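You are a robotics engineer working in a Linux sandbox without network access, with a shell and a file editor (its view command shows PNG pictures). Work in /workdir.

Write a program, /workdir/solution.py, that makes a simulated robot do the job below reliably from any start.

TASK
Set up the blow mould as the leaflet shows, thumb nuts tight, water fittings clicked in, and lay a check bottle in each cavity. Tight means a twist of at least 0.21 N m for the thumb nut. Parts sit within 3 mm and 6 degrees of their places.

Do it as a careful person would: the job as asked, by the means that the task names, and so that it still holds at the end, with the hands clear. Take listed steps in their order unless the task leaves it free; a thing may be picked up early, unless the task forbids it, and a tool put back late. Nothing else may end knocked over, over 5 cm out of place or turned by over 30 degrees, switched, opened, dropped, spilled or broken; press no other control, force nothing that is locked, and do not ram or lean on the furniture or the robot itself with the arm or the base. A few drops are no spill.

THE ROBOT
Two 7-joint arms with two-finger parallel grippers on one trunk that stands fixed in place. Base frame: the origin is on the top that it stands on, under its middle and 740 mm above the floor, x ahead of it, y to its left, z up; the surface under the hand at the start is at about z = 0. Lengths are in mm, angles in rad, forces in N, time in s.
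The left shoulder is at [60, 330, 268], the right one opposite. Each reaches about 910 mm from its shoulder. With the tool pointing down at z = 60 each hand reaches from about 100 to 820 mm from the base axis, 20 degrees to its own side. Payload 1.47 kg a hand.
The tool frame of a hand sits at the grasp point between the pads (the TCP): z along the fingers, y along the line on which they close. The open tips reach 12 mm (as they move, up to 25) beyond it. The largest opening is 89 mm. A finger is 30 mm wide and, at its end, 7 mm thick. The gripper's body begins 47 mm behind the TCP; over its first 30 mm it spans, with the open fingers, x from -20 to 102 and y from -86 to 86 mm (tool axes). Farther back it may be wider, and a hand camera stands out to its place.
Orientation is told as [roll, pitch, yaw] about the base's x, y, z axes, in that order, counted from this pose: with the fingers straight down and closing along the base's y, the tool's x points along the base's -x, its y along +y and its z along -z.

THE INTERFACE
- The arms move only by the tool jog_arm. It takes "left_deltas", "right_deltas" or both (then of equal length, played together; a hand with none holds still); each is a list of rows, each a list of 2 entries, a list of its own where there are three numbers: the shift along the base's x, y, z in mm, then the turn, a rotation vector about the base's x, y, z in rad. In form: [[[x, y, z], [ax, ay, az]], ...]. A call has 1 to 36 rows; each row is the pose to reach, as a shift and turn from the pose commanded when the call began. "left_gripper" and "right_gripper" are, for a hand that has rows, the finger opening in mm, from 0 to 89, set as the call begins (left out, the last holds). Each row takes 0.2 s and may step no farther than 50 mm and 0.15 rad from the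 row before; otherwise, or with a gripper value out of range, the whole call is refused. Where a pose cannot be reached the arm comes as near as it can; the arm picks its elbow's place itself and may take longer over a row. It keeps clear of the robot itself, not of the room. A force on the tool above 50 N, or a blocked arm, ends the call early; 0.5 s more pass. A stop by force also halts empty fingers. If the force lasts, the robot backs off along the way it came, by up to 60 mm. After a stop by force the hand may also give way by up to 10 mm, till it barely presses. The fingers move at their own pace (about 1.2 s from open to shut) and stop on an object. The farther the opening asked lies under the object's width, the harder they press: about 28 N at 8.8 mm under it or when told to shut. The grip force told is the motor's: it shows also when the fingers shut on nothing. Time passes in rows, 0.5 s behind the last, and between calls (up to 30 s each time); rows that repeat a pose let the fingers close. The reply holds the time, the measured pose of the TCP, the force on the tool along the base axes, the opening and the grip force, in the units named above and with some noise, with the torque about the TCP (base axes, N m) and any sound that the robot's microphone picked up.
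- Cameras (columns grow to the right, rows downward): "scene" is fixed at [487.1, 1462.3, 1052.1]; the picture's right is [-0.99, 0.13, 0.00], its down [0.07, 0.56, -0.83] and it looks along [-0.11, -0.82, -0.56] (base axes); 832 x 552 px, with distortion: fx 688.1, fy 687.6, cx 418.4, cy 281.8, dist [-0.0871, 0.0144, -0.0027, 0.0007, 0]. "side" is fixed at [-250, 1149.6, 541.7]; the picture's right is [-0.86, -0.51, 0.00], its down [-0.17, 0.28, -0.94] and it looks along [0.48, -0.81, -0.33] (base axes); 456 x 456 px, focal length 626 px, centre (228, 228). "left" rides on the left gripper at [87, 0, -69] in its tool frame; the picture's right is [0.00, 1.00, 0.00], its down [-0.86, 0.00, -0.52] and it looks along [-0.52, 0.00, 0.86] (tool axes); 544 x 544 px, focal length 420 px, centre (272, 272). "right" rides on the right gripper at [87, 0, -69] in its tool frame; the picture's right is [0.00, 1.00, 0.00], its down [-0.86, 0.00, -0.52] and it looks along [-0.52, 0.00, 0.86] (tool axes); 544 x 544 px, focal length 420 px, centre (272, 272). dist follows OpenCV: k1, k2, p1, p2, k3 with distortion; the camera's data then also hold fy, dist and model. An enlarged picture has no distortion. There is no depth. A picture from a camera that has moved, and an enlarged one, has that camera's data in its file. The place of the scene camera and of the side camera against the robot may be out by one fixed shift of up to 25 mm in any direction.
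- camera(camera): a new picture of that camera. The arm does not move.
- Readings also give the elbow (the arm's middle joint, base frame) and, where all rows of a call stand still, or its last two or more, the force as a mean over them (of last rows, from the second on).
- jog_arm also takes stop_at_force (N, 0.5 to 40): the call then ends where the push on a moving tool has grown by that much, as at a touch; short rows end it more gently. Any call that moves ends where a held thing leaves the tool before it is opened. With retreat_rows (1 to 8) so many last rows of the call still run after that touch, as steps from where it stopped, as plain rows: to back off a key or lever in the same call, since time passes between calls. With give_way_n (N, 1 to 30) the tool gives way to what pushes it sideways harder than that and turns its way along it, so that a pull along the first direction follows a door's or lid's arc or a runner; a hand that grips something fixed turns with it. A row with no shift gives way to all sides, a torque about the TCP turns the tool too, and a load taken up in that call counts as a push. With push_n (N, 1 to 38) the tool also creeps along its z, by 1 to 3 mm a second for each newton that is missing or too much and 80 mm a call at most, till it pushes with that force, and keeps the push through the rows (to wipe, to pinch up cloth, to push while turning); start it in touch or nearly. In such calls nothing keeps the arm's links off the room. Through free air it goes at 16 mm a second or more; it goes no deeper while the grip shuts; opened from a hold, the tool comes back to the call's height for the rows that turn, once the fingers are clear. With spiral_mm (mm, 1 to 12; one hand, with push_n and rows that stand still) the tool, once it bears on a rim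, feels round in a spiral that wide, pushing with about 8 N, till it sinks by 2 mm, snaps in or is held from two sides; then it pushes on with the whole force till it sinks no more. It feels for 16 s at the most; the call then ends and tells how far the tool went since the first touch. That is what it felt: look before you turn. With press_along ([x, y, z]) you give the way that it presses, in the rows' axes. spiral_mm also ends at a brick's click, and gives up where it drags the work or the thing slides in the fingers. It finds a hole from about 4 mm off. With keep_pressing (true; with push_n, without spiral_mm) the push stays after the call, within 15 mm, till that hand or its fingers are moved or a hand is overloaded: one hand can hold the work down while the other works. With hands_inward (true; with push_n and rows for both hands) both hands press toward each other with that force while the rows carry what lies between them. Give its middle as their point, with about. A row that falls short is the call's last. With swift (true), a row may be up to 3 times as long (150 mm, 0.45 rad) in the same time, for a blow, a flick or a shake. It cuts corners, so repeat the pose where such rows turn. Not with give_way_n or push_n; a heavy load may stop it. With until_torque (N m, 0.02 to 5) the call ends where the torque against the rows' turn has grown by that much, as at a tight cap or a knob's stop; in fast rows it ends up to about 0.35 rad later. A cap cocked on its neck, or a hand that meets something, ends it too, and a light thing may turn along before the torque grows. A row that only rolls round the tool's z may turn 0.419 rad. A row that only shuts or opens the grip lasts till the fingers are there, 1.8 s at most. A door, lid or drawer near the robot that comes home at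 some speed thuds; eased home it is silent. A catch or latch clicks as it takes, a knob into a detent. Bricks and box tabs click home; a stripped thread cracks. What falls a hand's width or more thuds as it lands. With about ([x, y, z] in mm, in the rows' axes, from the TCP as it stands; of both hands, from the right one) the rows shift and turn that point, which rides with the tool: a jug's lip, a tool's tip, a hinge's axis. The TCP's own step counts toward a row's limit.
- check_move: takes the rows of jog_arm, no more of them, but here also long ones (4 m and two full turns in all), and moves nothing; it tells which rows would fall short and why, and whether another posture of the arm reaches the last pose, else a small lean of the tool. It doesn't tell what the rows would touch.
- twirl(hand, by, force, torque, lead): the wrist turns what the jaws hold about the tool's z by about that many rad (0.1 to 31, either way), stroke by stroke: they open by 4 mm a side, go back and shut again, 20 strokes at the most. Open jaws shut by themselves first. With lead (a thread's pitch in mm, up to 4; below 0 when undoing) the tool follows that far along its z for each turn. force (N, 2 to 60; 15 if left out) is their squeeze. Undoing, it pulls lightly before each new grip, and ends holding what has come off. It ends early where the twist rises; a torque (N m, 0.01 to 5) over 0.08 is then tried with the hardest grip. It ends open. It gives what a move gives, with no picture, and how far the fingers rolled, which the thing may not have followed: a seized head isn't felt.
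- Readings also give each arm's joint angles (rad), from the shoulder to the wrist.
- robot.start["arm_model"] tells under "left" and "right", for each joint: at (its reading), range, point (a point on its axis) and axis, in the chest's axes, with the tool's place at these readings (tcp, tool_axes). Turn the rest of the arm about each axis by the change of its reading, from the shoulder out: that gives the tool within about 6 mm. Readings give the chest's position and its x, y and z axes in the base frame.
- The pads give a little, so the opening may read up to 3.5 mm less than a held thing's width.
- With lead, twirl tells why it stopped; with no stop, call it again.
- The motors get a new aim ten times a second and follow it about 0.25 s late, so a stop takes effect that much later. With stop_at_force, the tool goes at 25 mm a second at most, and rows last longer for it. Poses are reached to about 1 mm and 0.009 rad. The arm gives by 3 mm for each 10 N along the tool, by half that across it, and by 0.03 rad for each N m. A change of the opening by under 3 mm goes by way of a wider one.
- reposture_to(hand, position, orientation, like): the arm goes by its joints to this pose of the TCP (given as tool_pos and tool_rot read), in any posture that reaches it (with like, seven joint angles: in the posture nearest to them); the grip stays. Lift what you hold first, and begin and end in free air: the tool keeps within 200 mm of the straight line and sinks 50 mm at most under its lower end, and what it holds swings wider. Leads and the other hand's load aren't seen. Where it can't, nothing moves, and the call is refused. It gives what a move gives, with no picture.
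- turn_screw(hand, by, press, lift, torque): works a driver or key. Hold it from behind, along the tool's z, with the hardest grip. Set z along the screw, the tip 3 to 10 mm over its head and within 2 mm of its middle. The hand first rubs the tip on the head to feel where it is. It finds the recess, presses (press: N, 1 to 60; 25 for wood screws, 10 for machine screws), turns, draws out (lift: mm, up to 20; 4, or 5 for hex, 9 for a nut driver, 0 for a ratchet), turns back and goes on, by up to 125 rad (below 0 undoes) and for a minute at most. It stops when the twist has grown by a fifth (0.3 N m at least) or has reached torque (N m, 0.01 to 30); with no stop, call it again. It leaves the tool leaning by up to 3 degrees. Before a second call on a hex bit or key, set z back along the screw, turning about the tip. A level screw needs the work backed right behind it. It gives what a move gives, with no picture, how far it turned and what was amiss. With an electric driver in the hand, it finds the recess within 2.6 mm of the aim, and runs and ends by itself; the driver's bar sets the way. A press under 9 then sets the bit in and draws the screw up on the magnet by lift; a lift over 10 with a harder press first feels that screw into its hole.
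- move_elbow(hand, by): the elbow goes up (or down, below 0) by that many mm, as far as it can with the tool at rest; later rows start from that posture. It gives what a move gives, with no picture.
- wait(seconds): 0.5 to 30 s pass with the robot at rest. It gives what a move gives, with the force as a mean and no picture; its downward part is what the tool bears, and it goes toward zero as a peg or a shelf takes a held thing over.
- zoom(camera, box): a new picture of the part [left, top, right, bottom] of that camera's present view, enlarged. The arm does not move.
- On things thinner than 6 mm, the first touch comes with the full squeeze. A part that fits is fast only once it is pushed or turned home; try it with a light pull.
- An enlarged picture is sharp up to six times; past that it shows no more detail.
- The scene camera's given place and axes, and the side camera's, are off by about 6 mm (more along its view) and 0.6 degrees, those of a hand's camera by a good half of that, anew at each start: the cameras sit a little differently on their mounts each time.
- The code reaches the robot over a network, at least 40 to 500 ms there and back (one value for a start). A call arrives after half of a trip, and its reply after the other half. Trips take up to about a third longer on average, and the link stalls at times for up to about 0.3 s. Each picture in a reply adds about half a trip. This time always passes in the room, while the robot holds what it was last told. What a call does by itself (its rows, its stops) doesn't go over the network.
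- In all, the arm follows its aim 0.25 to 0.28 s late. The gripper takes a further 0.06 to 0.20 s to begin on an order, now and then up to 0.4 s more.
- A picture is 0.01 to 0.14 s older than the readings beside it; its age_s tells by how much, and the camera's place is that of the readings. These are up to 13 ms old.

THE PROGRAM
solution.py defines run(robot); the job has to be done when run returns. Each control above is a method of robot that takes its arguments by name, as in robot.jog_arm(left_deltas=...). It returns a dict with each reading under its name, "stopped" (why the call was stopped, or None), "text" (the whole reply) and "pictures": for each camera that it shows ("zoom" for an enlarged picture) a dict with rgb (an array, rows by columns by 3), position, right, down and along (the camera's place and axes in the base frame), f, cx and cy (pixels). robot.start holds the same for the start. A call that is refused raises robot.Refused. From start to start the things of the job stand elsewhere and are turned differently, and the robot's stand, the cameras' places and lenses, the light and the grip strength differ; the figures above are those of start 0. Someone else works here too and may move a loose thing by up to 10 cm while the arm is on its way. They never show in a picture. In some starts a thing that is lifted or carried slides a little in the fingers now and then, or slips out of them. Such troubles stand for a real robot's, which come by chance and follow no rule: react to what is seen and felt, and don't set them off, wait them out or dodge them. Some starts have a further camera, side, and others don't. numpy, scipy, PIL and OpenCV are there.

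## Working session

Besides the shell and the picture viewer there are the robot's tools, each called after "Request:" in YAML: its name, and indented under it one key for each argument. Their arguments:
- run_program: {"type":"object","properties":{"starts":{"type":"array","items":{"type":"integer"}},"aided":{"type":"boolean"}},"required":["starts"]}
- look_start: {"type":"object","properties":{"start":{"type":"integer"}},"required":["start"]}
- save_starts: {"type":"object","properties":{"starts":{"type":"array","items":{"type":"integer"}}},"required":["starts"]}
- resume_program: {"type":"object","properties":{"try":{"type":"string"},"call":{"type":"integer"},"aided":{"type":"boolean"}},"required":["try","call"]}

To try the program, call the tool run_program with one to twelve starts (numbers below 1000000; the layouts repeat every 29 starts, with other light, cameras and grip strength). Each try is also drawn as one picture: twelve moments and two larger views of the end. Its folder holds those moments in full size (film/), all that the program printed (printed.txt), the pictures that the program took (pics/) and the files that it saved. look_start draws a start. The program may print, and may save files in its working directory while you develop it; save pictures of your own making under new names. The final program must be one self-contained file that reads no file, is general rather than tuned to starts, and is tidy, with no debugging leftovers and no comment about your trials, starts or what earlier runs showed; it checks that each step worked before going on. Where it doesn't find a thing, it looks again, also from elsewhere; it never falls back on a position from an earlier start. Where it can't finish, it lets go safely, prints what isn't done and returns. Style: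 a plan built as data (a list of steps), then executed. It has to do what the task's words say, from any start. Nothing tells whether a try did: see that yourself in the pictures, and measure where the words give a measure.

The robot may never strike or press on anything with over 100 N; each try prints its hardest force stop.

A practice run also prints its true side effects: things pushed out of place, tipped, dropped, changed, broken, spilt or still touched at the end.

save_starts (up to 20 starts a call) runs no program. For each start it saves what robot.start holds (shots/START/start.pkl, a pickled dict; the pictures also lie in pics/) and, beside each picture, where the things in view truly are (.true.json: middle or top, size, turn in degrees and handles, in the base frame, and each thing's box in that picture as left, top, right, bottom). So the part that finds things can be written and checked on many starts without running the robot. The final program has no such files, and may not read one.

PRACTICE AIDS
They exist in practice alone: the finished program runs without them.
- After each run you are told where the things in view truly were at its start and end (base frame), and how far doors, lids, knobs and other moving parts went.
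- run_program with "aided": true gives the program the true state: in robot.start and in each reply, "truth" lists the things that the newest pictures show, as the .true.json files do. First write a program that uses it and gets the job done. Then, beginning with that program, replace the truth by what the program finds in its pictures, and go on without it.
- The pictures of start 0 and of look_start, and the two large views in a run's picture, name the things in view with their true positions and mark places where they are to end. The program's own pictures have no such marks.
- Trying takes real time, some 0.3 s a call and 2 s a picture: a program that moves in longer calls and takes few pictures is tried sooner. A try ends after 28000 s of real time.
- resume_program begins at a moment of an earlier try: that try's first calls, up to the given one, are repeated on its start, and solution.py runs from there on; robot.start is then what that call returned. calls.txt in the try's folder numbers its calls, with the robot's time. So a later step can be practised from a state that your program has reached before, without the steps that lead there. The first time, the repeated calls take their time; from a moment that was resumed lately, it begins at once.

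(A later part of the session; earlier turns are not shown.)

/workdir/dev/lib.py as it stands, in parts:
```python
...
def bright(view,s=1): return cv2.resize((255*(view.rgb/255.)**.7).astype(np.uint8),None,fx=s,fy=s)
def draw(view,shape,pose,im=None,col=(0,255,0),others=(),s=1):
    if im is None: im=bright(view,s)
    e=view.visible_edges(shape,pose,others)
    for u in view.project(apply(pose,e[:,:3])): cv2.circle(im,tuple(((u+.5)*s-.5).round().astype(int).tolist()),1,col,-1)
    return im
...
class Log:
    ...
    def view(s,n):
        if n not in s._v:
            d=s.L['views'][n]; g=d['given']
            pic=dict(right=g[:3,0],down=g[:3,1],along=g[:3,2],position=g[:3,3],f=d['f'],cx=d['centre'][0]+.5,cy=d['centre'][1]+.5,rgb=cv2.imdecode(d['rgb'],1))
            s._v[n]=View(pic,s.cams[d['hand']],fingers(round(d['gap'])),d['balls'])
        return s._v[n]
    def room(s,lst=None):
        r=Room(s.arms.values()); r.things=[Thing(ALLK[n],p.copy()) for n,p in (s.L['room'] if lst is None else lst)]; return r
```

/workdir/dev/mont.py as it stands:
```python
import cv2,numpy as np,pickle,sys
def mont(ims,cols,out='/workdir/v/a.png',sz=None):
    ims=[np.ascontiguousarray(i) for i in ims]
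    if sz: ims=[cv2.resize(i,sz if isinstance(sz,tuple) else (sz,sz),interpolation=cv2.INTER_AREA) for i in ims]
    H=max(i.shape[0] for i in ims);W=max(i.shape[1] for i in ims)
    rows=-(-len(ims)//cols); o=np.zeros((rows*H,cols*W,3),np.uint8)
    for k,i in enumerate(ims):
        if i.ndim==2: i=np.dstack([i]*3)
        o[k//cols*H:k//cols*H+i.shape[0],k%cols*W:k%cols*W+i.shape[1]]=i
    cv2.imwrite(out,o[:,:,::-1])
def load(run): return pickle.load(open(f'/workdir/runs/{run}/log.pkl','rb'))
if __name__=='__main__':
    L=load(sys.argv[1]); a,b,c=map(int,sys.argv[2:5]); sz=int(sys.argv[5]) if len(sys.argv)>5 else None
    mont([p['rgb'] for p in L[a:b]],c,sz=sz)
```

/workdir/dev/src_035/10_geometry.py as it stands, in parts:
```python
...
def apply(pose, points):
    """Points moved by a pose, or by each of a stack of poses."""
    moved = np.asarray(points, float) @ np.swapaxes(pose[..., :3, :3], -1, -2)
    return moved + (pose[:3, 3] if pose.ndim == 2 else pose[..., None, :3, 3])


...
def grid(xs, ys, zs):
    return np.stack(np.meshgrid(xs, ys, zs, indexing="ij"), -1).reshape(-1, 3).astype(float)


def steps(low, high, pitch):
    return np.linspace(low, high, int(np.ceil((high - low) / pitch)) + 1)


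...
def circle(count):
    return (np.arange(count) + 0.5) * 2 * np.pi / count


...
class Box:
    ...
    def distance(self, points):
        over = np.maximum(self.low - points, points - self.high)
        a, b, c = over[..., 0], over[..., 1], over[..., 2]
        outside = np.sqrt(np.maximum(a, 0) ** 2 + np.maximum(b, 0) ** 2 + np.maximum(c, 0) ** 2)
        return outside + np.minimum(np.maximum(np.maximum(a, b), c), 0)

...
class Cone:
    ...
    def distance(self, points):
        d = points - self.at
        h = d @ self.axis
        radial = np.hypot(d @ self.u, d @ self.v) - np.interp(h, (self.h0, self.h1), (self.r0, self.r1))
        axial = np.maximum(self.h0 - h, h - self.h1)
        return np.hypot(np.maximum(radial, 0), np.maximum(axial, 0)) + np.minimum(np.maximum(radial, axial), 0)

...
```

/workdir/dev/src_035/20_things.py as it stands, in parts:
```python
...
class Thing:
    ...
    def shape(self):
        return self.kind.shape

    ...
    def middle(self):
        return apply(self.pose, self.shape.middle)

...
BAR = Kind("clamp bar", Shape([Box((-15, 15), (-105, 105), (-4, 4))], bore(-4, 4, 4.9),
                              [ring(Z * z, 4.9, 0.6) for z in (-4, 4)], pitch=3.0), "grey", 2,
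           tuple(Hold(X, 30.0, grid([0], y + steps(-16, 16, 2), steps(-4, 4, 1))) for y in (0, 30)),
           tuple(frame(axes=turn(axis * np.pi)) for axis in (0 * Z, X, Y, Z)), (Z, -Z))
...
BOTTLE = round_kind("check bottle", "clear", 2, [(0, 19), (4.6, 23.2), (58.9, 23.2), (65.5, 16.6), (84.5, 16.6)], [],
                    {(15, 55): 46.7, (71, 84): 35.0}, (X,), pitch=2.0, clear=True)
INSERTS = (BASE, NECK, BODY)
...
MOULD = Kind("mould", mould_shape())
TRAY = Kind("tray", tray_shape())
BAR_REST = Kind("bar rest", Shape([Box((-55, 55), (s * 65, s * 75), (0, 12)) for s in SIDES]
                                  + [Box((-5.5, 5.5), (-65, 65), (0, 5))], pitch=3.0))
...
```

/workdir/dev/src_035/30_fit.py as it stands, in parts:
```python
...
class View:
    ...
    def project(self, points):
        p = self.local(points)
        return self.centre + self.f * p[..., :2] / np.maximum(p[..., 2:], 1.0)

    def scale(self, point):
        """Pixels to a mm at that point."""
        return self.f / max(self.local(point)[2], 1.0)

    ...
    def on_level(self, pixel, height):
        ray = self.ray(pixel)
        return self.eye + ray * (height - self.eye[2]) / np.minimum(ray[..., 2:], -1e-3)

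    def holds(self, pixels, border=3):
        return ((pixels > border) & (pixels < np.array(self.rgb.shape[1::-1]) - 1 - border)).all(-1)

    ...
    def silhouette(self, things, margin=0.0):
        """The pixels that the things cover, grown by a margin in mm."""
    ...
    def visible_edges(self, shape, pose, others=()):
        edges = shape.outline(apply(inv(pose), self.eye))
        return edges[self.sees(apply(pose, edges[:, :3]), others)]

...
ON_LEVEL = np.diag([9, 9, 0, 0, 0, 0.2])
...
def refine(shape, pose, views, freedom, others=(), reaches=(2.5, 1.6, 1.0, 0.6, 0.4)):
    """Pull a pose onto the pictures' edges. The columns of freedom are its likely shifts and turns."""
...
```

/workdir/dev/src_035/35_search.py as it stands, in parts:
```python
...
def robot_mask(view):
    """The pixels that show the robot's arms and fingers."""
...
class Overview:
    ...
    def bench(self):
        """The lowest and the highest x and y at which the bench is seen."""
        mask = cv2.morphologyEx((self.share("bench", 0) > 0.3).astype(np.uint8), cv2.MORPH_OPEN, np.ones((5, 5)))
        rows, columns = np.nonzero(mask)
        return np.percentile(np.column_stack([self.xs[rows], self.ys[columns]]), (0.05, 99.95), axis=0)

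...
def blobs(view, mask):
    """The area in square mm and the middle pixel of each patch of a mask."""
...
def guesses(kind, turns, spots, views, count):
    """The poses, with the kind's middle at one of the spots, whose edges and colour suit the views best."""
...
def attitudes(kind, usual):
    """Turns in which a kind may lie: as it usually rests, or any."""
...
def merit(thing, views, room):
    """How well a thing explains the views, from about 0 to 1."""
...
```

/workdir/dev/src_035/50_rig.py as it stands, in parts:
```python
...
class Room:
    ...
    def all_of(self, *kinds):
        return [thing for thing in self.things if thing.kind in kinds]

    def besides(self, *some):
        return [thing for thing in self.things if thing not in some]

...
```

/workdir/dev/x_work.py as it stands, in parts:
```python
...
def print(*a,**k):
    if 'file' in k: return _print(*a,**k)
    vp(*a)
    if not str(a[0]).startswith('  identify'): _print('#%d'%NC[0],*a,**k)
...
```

```bash
cd /workdir && cat > dev/t_dim.py <<'EOF'
exec(open('/workdir/dev/lib.py').read())
def dim(view,room,bench):
    plain = room.all_of(MOULD, TRAY, BAR, BAR_REST); scale=view.scale(view.eye*(1,1,0))
    ground = view.on_level(np.indices(view.rgb.shape[:2])[::-1].transpose(1, 2, 0), 0)[..., :2]
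    free = ((ground > bench[0] + 6) & (ground < bench[1] - 6)).all(-1) & ~robot_mask(view)
    free &= ~view.silhouette(room.besides(*plain), 4)
    light=cv2.GaussianBlur(view.rgb.mean(-1,dtype=np.float32),(0,0),1.5)
    on=view.silhouette(plain,2)
    ratio=np.ones_like(light)
    for surf in (free&~on, free&view.silhouette(room.all_of(MOULD)), free&view.silhouette(room.all_of(TRAY))):
        w=surf.astype(np.float32); around=cv2.GaussianBlur(light*w,(0,0),50*scale)/(cv2.GaussianBlur(w,(0,0),50*scale)+1e-6)
        ratio[surf]=(light/(around+1e-6))[surf]
    m=cv2.morphologyEx((ratio<.93).astype(np.uint8),cv2.MORPH_OPEN,cv2.getStructuringElement(cv2.MORPH_ELLIPSE,(1+2*round(9*scale),)*2))>0
    return ratio,m
if __name__=='__main__':
  ims=[]
  for run,ns in (('035_start8',(203,204,216)),('035_start2',(1103,1104,1130))):
    g=Log(run); room=g.room(); bench=g.L['bench']
    for n in ns:
        v=g.view(n); r,m=dim(v,room,bench); im=bright(v); o=np.dstack([np.clip((r-.7)/.5*255,0,255).astype(np.uint8)]*3); o[m]=o[m]*(1,0.4,1)
        ims+= [im,o]; print(run,n,[(int(a),v.on_level(p,23)[:2].round().tolist()) for a,p in blobs(v,m)])
    del g
  mont(ims,4)
EOF
python3 dev/t_dim.py
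```

```text
035_start8 203 [(1549, [128.0, -238.0]), (5085, [300.0, -604.0]), (840, [226.0, -276.0]), (282, [218.0, -215.0]), (669, [372.0, -275.0]), (2981, [538.0, -216.0])]
035_start8 204 [(417, [219.0, -358.0]), (248, [218.0, -288.0]), (838, [227.0, -226.0]), (432, [230.0, -82.0]), (730, [372.0, -225.0]), (2770, [537.0, -218.0])]
035_start8 216 [(5751, [76.0, -237.0]), (4300, [70.0, -19.0]), (463, [111.0, -389.0]), (572, [235.0, -278.0]), (515, [235.0, -222.0]), (467, [383.0, -220.0]), (341, [384.0, -279.0]), (396, [506.0, -342.0]), (210, [505.0, 61.0]), (2584, [534.0, -217.0])]
035_start2 1103 [(4842, [68.0, 15.0]), (1654, [74.0, -196.0]), (4659, [74.0, 234.0]), (342, [110.0, 386.0]), (342, [224.0, 18.0]), (673, [231.0, -135.0]), (789, [328.0, -158.0]), (449, [376.0, -135.0]), (706, [392.0, 19.0]), (1568, [518.0, 124.0])]
035_start2 1104 [(6575, [97.0, -438.0]), (4279, [66.0, -243.0]), (4398, [69.0, 2.0]), (695, [329.0, -131.0]), (255, [418.0, 208.0])]
035_start2 1130 [(729, [112.0, -386.0]), (4836, [43.0, -251.0]), (1101, [396.0, -233.0]), (7857, [194.0, -60.0]), (451, [236.0, -180.0]), (892, [387.0, -180.0]), (2256, [294.0, -131.0]), (293, [234.0, -123.0]), (734, [386.0, -121.0]), (495, [-23.0, -61.0]), (2516, [69.0, -10.0]), (287, [232.0, -38.0])]
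```

View /workdir/v/a.png

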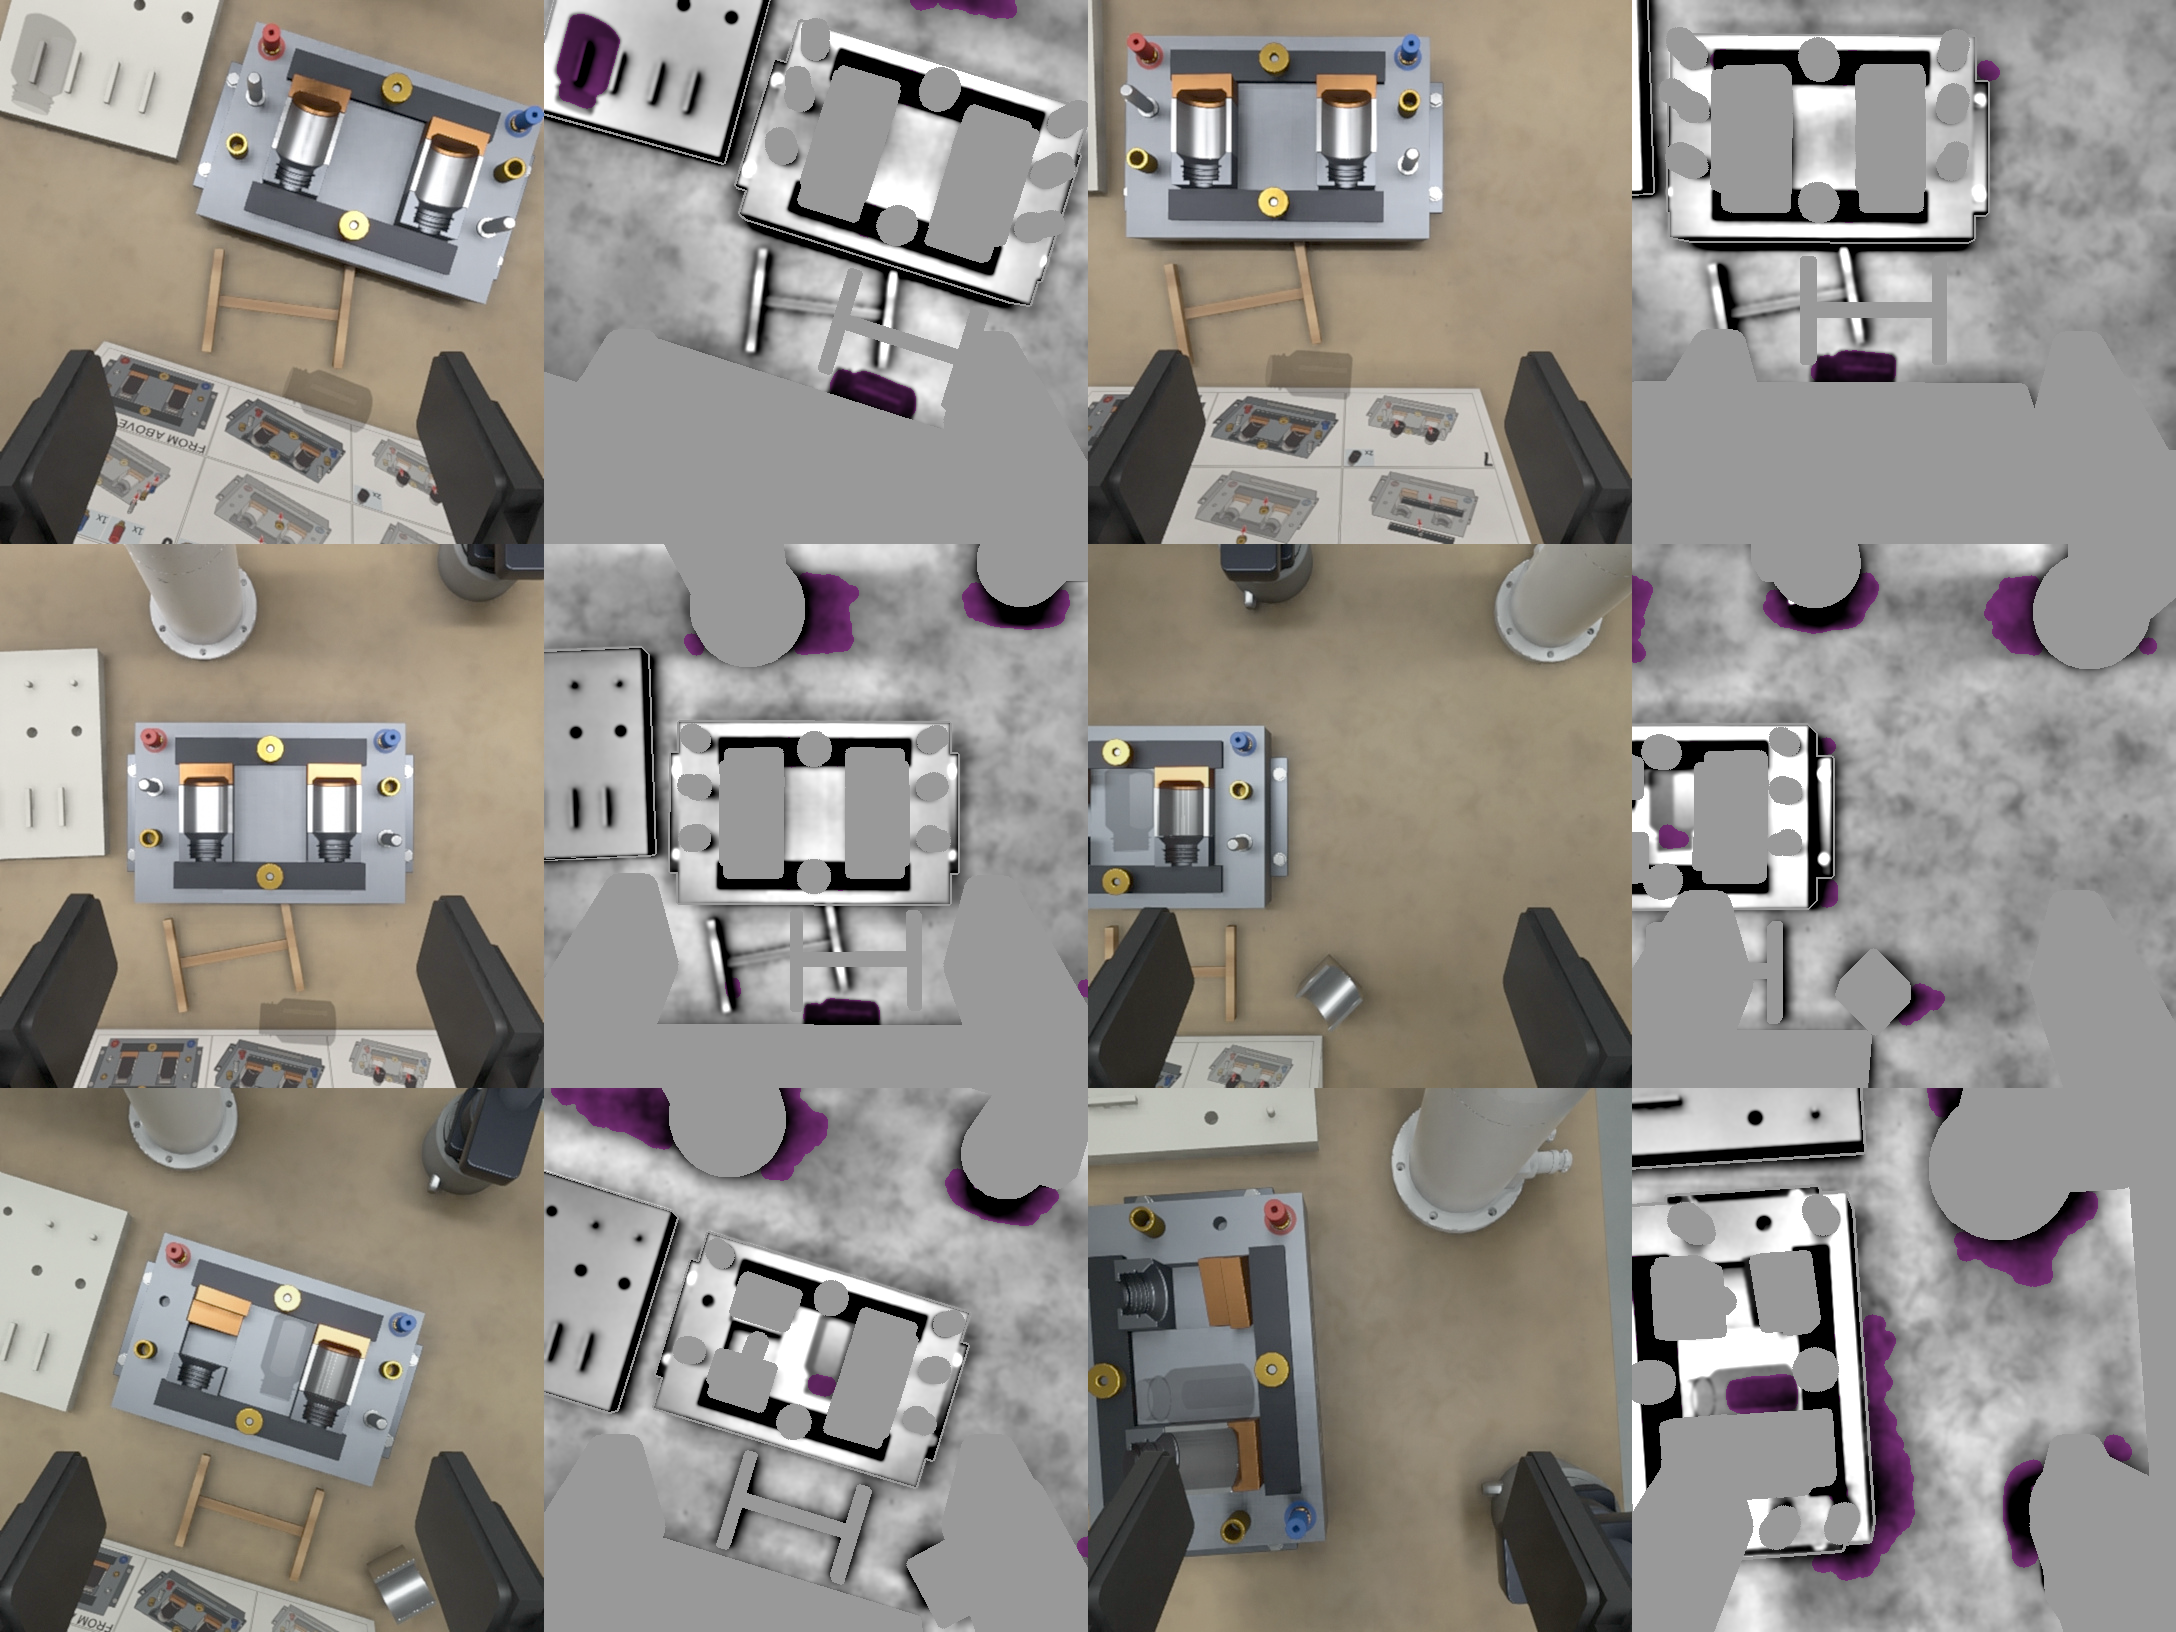

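```bash
cd /workdir && cat > dev/t_dim.py <<'EOF'
exec(open('/workdir/dev/lib.py').read())
def dim(view,room,bench):
    plain = room.all_of(MOULD, TRAY, BAR, BAR_REST)
    known_edges, scale = np.zeros(view.rgb.shape[:2], np.uint8), view.scale(view.eye * (1, 1, 0))
    for thing in plain:
        for pixel in view.project(apply(thing.pose, view.visible_edges(thing.shape, thing.pose)[:, :3])):
            cv2.circle(known_edges, pixel.round().astype(int).tolist(), 1, 1, -1)
    to_edge = cv2.distanceTransform(1 - known_edges, cv2.DIST_L2, 3) / scale
    ground = view.on_level(np.indices(view.rgb.shape[:2])[::-1].transpose(1, 2, 0), 0)[..., :2]
    free = ((ground > bench[0] + 6) & (ground < bench[1] - 6)).all(-1) & ~robot_mask(view)
    free &= ~view.silhouette(room.besides(*plain), 4)
    tones = view.tones(1)[0]
    slope = np.hypot(*(norm(cv2.Sobel(tones, -1, *way), axis=-1) for way in ((1, 0), (0, 1)))) / 8
    return slope*free*(to_edge>3)
if __name__=='__main__':
  ims=[]
  for run,ns in (('035_start8',(203,204,216)),('035_start2',(1103,1104,1130))):
    g=Log(run); room=g.room(); bench=g.L['bench']
    for n in ns:
        v=g.view(n); r=dim(v,room,bench); o=np.dstack([np.clip(r*25,0,255).astype(np.uint8)]*3); o[r>4]=(255,255,0); o[r>7]=(255,0,0); o[r>20]=(0,0,255)
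        ims+= [o]; print(np.percentile(r[r>0],(50,80,90)))
    del g
  mont(ims,3)
EOF
python3 dev/t_dim.py
```

```text
[0.78 1.79 3.89]
[0.75 1.45 2.87]
[0.85 1.75 2.93]
[0.77 1.31 1.94]
[0.82 1.61 2.53]
[0.85 1.49 2.08]
```

View /workdir/v/a.png

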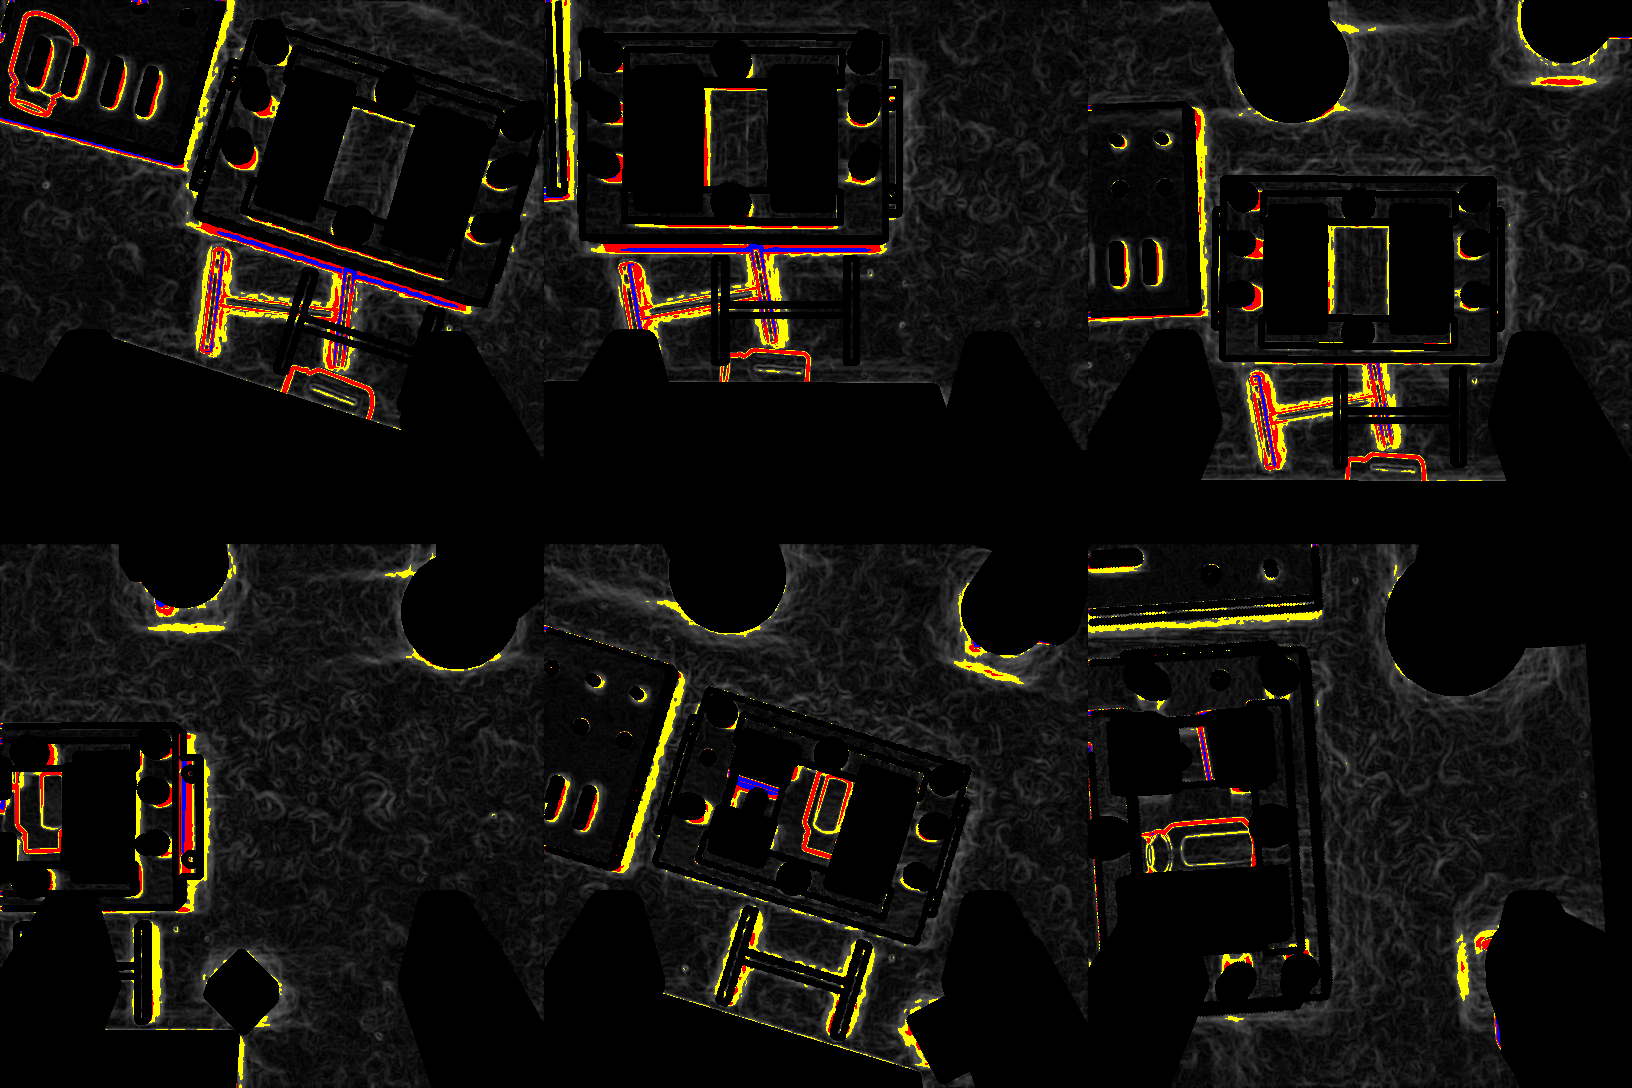

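```bash
cd /workdir && cat > dev/t_dim.py <<'EOF'
exec(open('/workdir/dev/lib.py').read())
def bottle_leads(view,room,bench):
    spots=grid(steps(*bench[:,0],4),steps(*bench[:,1],4),[0])
    spots=spots[view.holds(view.project(spots+30*Z))]
    lifted=spots+np.array([23,41,63])[:,None,None]*Z
    d=room.distance(lifted,reach=40)
    spots=lifted[(d>17)&(d<28)]
    tiles=np.floor(spots/(120,120,50)); out=[]
    for tile in np.unique(tiles,axis=0):
        pose,=guesses(BOTTLE,attitudes(BOTTLE,True),spots[(tiles==tile).all(1)],[view],1)
        th=Thing(BOTTLE,refine(BOTTLE.shape,pose,[view],ON_LEVEL,room.things,(5,3,1.5)))
        out.append((merit(th,[view],room),th))
    return sorted(out,key=lambda o:-o[0])
if __name__=='__main__':
  ims=[]
  for run,ns in (('035_start8',(203,204,216,237)),('035_start2',(1103,1104,1105,1130))):
    g=Log(run); room=g.room(); bench=g.L['bench']
    for t in room.all_of(*INSERTS): t.placed=True
    for n in ns:
        v=g.view(n); t=time.time(); r=bottle_leads(v,room,bench); im=bright(v)
        print(run,n,'%.1fs'%(time.time()-t),len(r),[('%.2f'%m,th.middle.round().tolist()) for m,th in r[:5]])
        for (m,th),c in zip(r[:3],((0,255,0),(255,255,0),(255,0,0))): draw(v,BOTTLE.shape,th.pose,im,c)
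        ims.append(im)
    del g
  mont(ims,4)
EOF
python3 dev/t_dim.py
```

```text
035_start8 203 5.0s 50 [('0.88', [543.0, -218.0, 23.0]), ('0.88', [312.0, -590.0, 41.0]), ('0.61', [576.0, -374.0, 63.0]), ('0.57', [578.0, -236.0, 63.0]), ('0.57', [571.0, -275.0, 63.0])]
035_start8 204 2.9s 43 [('0.88', [544.0, -219.0, 23.0]), ('0.64', [572.0, -436.0, 63.0]), ('0.60', [576.0, -261.0, 63.0]), ('0.59', [630.0, -99.0, 63.0]), ('0.55', [319.0, -429.0, 41.0])]
035_start8 216 5.1s 57 [('0.89', [543.0, -219.0, 23.0]), ('0.75', [518.0, 21.0, 23.0]), ('0.64', [567.0, -103.0, 41.0]), ('0.59', [566.0, -268.0, 41.0]), ('0.58', [606.0, -310.0, 23.0])]
035_start8 237 2.8s 32 [('0.86', [544.0, -219.0, 23.0]), ('0.53', [245.0, -105.0, 63.0]), ('0.53', [606.0, -59.0, 23.0]), ('0.52', [577.0, -122.0, 63.0]), ('0.50', [364.0, -106.0, 63.0])]
035_start2 1103 3.3s 51 [('0.82', [298.0, -133.0, 63.0]), ('0.78', [455.0, -143.0, 23.0]), ('0.57', [408.0, -176.0, 63.0]), ('0.53', [497.0, 55.0, 63.0]), ('0.53', [74.0, 20.0, 41.0])]
035_start2 1104 3.6s 61 [('0.81', [297.0, -133.0, 63.0]), ('0.63', [475.0, 50.0, 63.0]), ('0.60', [577.0, -39.0, 63.0]), ('0.57', [573.0, -173.0, 63.0]), ('0.56', [577.0, -242.0, 63.0])]
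035_start2 1105 2.8s 49 [('0.70', [283.0, -282.0, 63.0]), ('0.57', [603.0, -339.0, 23.0]), ('0.53', [368.0, -286.0, 63.0]), ('0.52', [574.0, -233.0, 63.0]), ('0.51', [565.0, -294.0, 63.0])]
035_start2 1130 2.6s 42 [('0.83', [298.0, -133.0, 63.0]), ('0.79', [347.0, 3.0, 63.0]), ('0.59', [370.0, -268.0, 63.0]), ('0.51', [386.0, -363.0, 41.0]), ('0.50', [380.0, -359.0, 41.0])]
```

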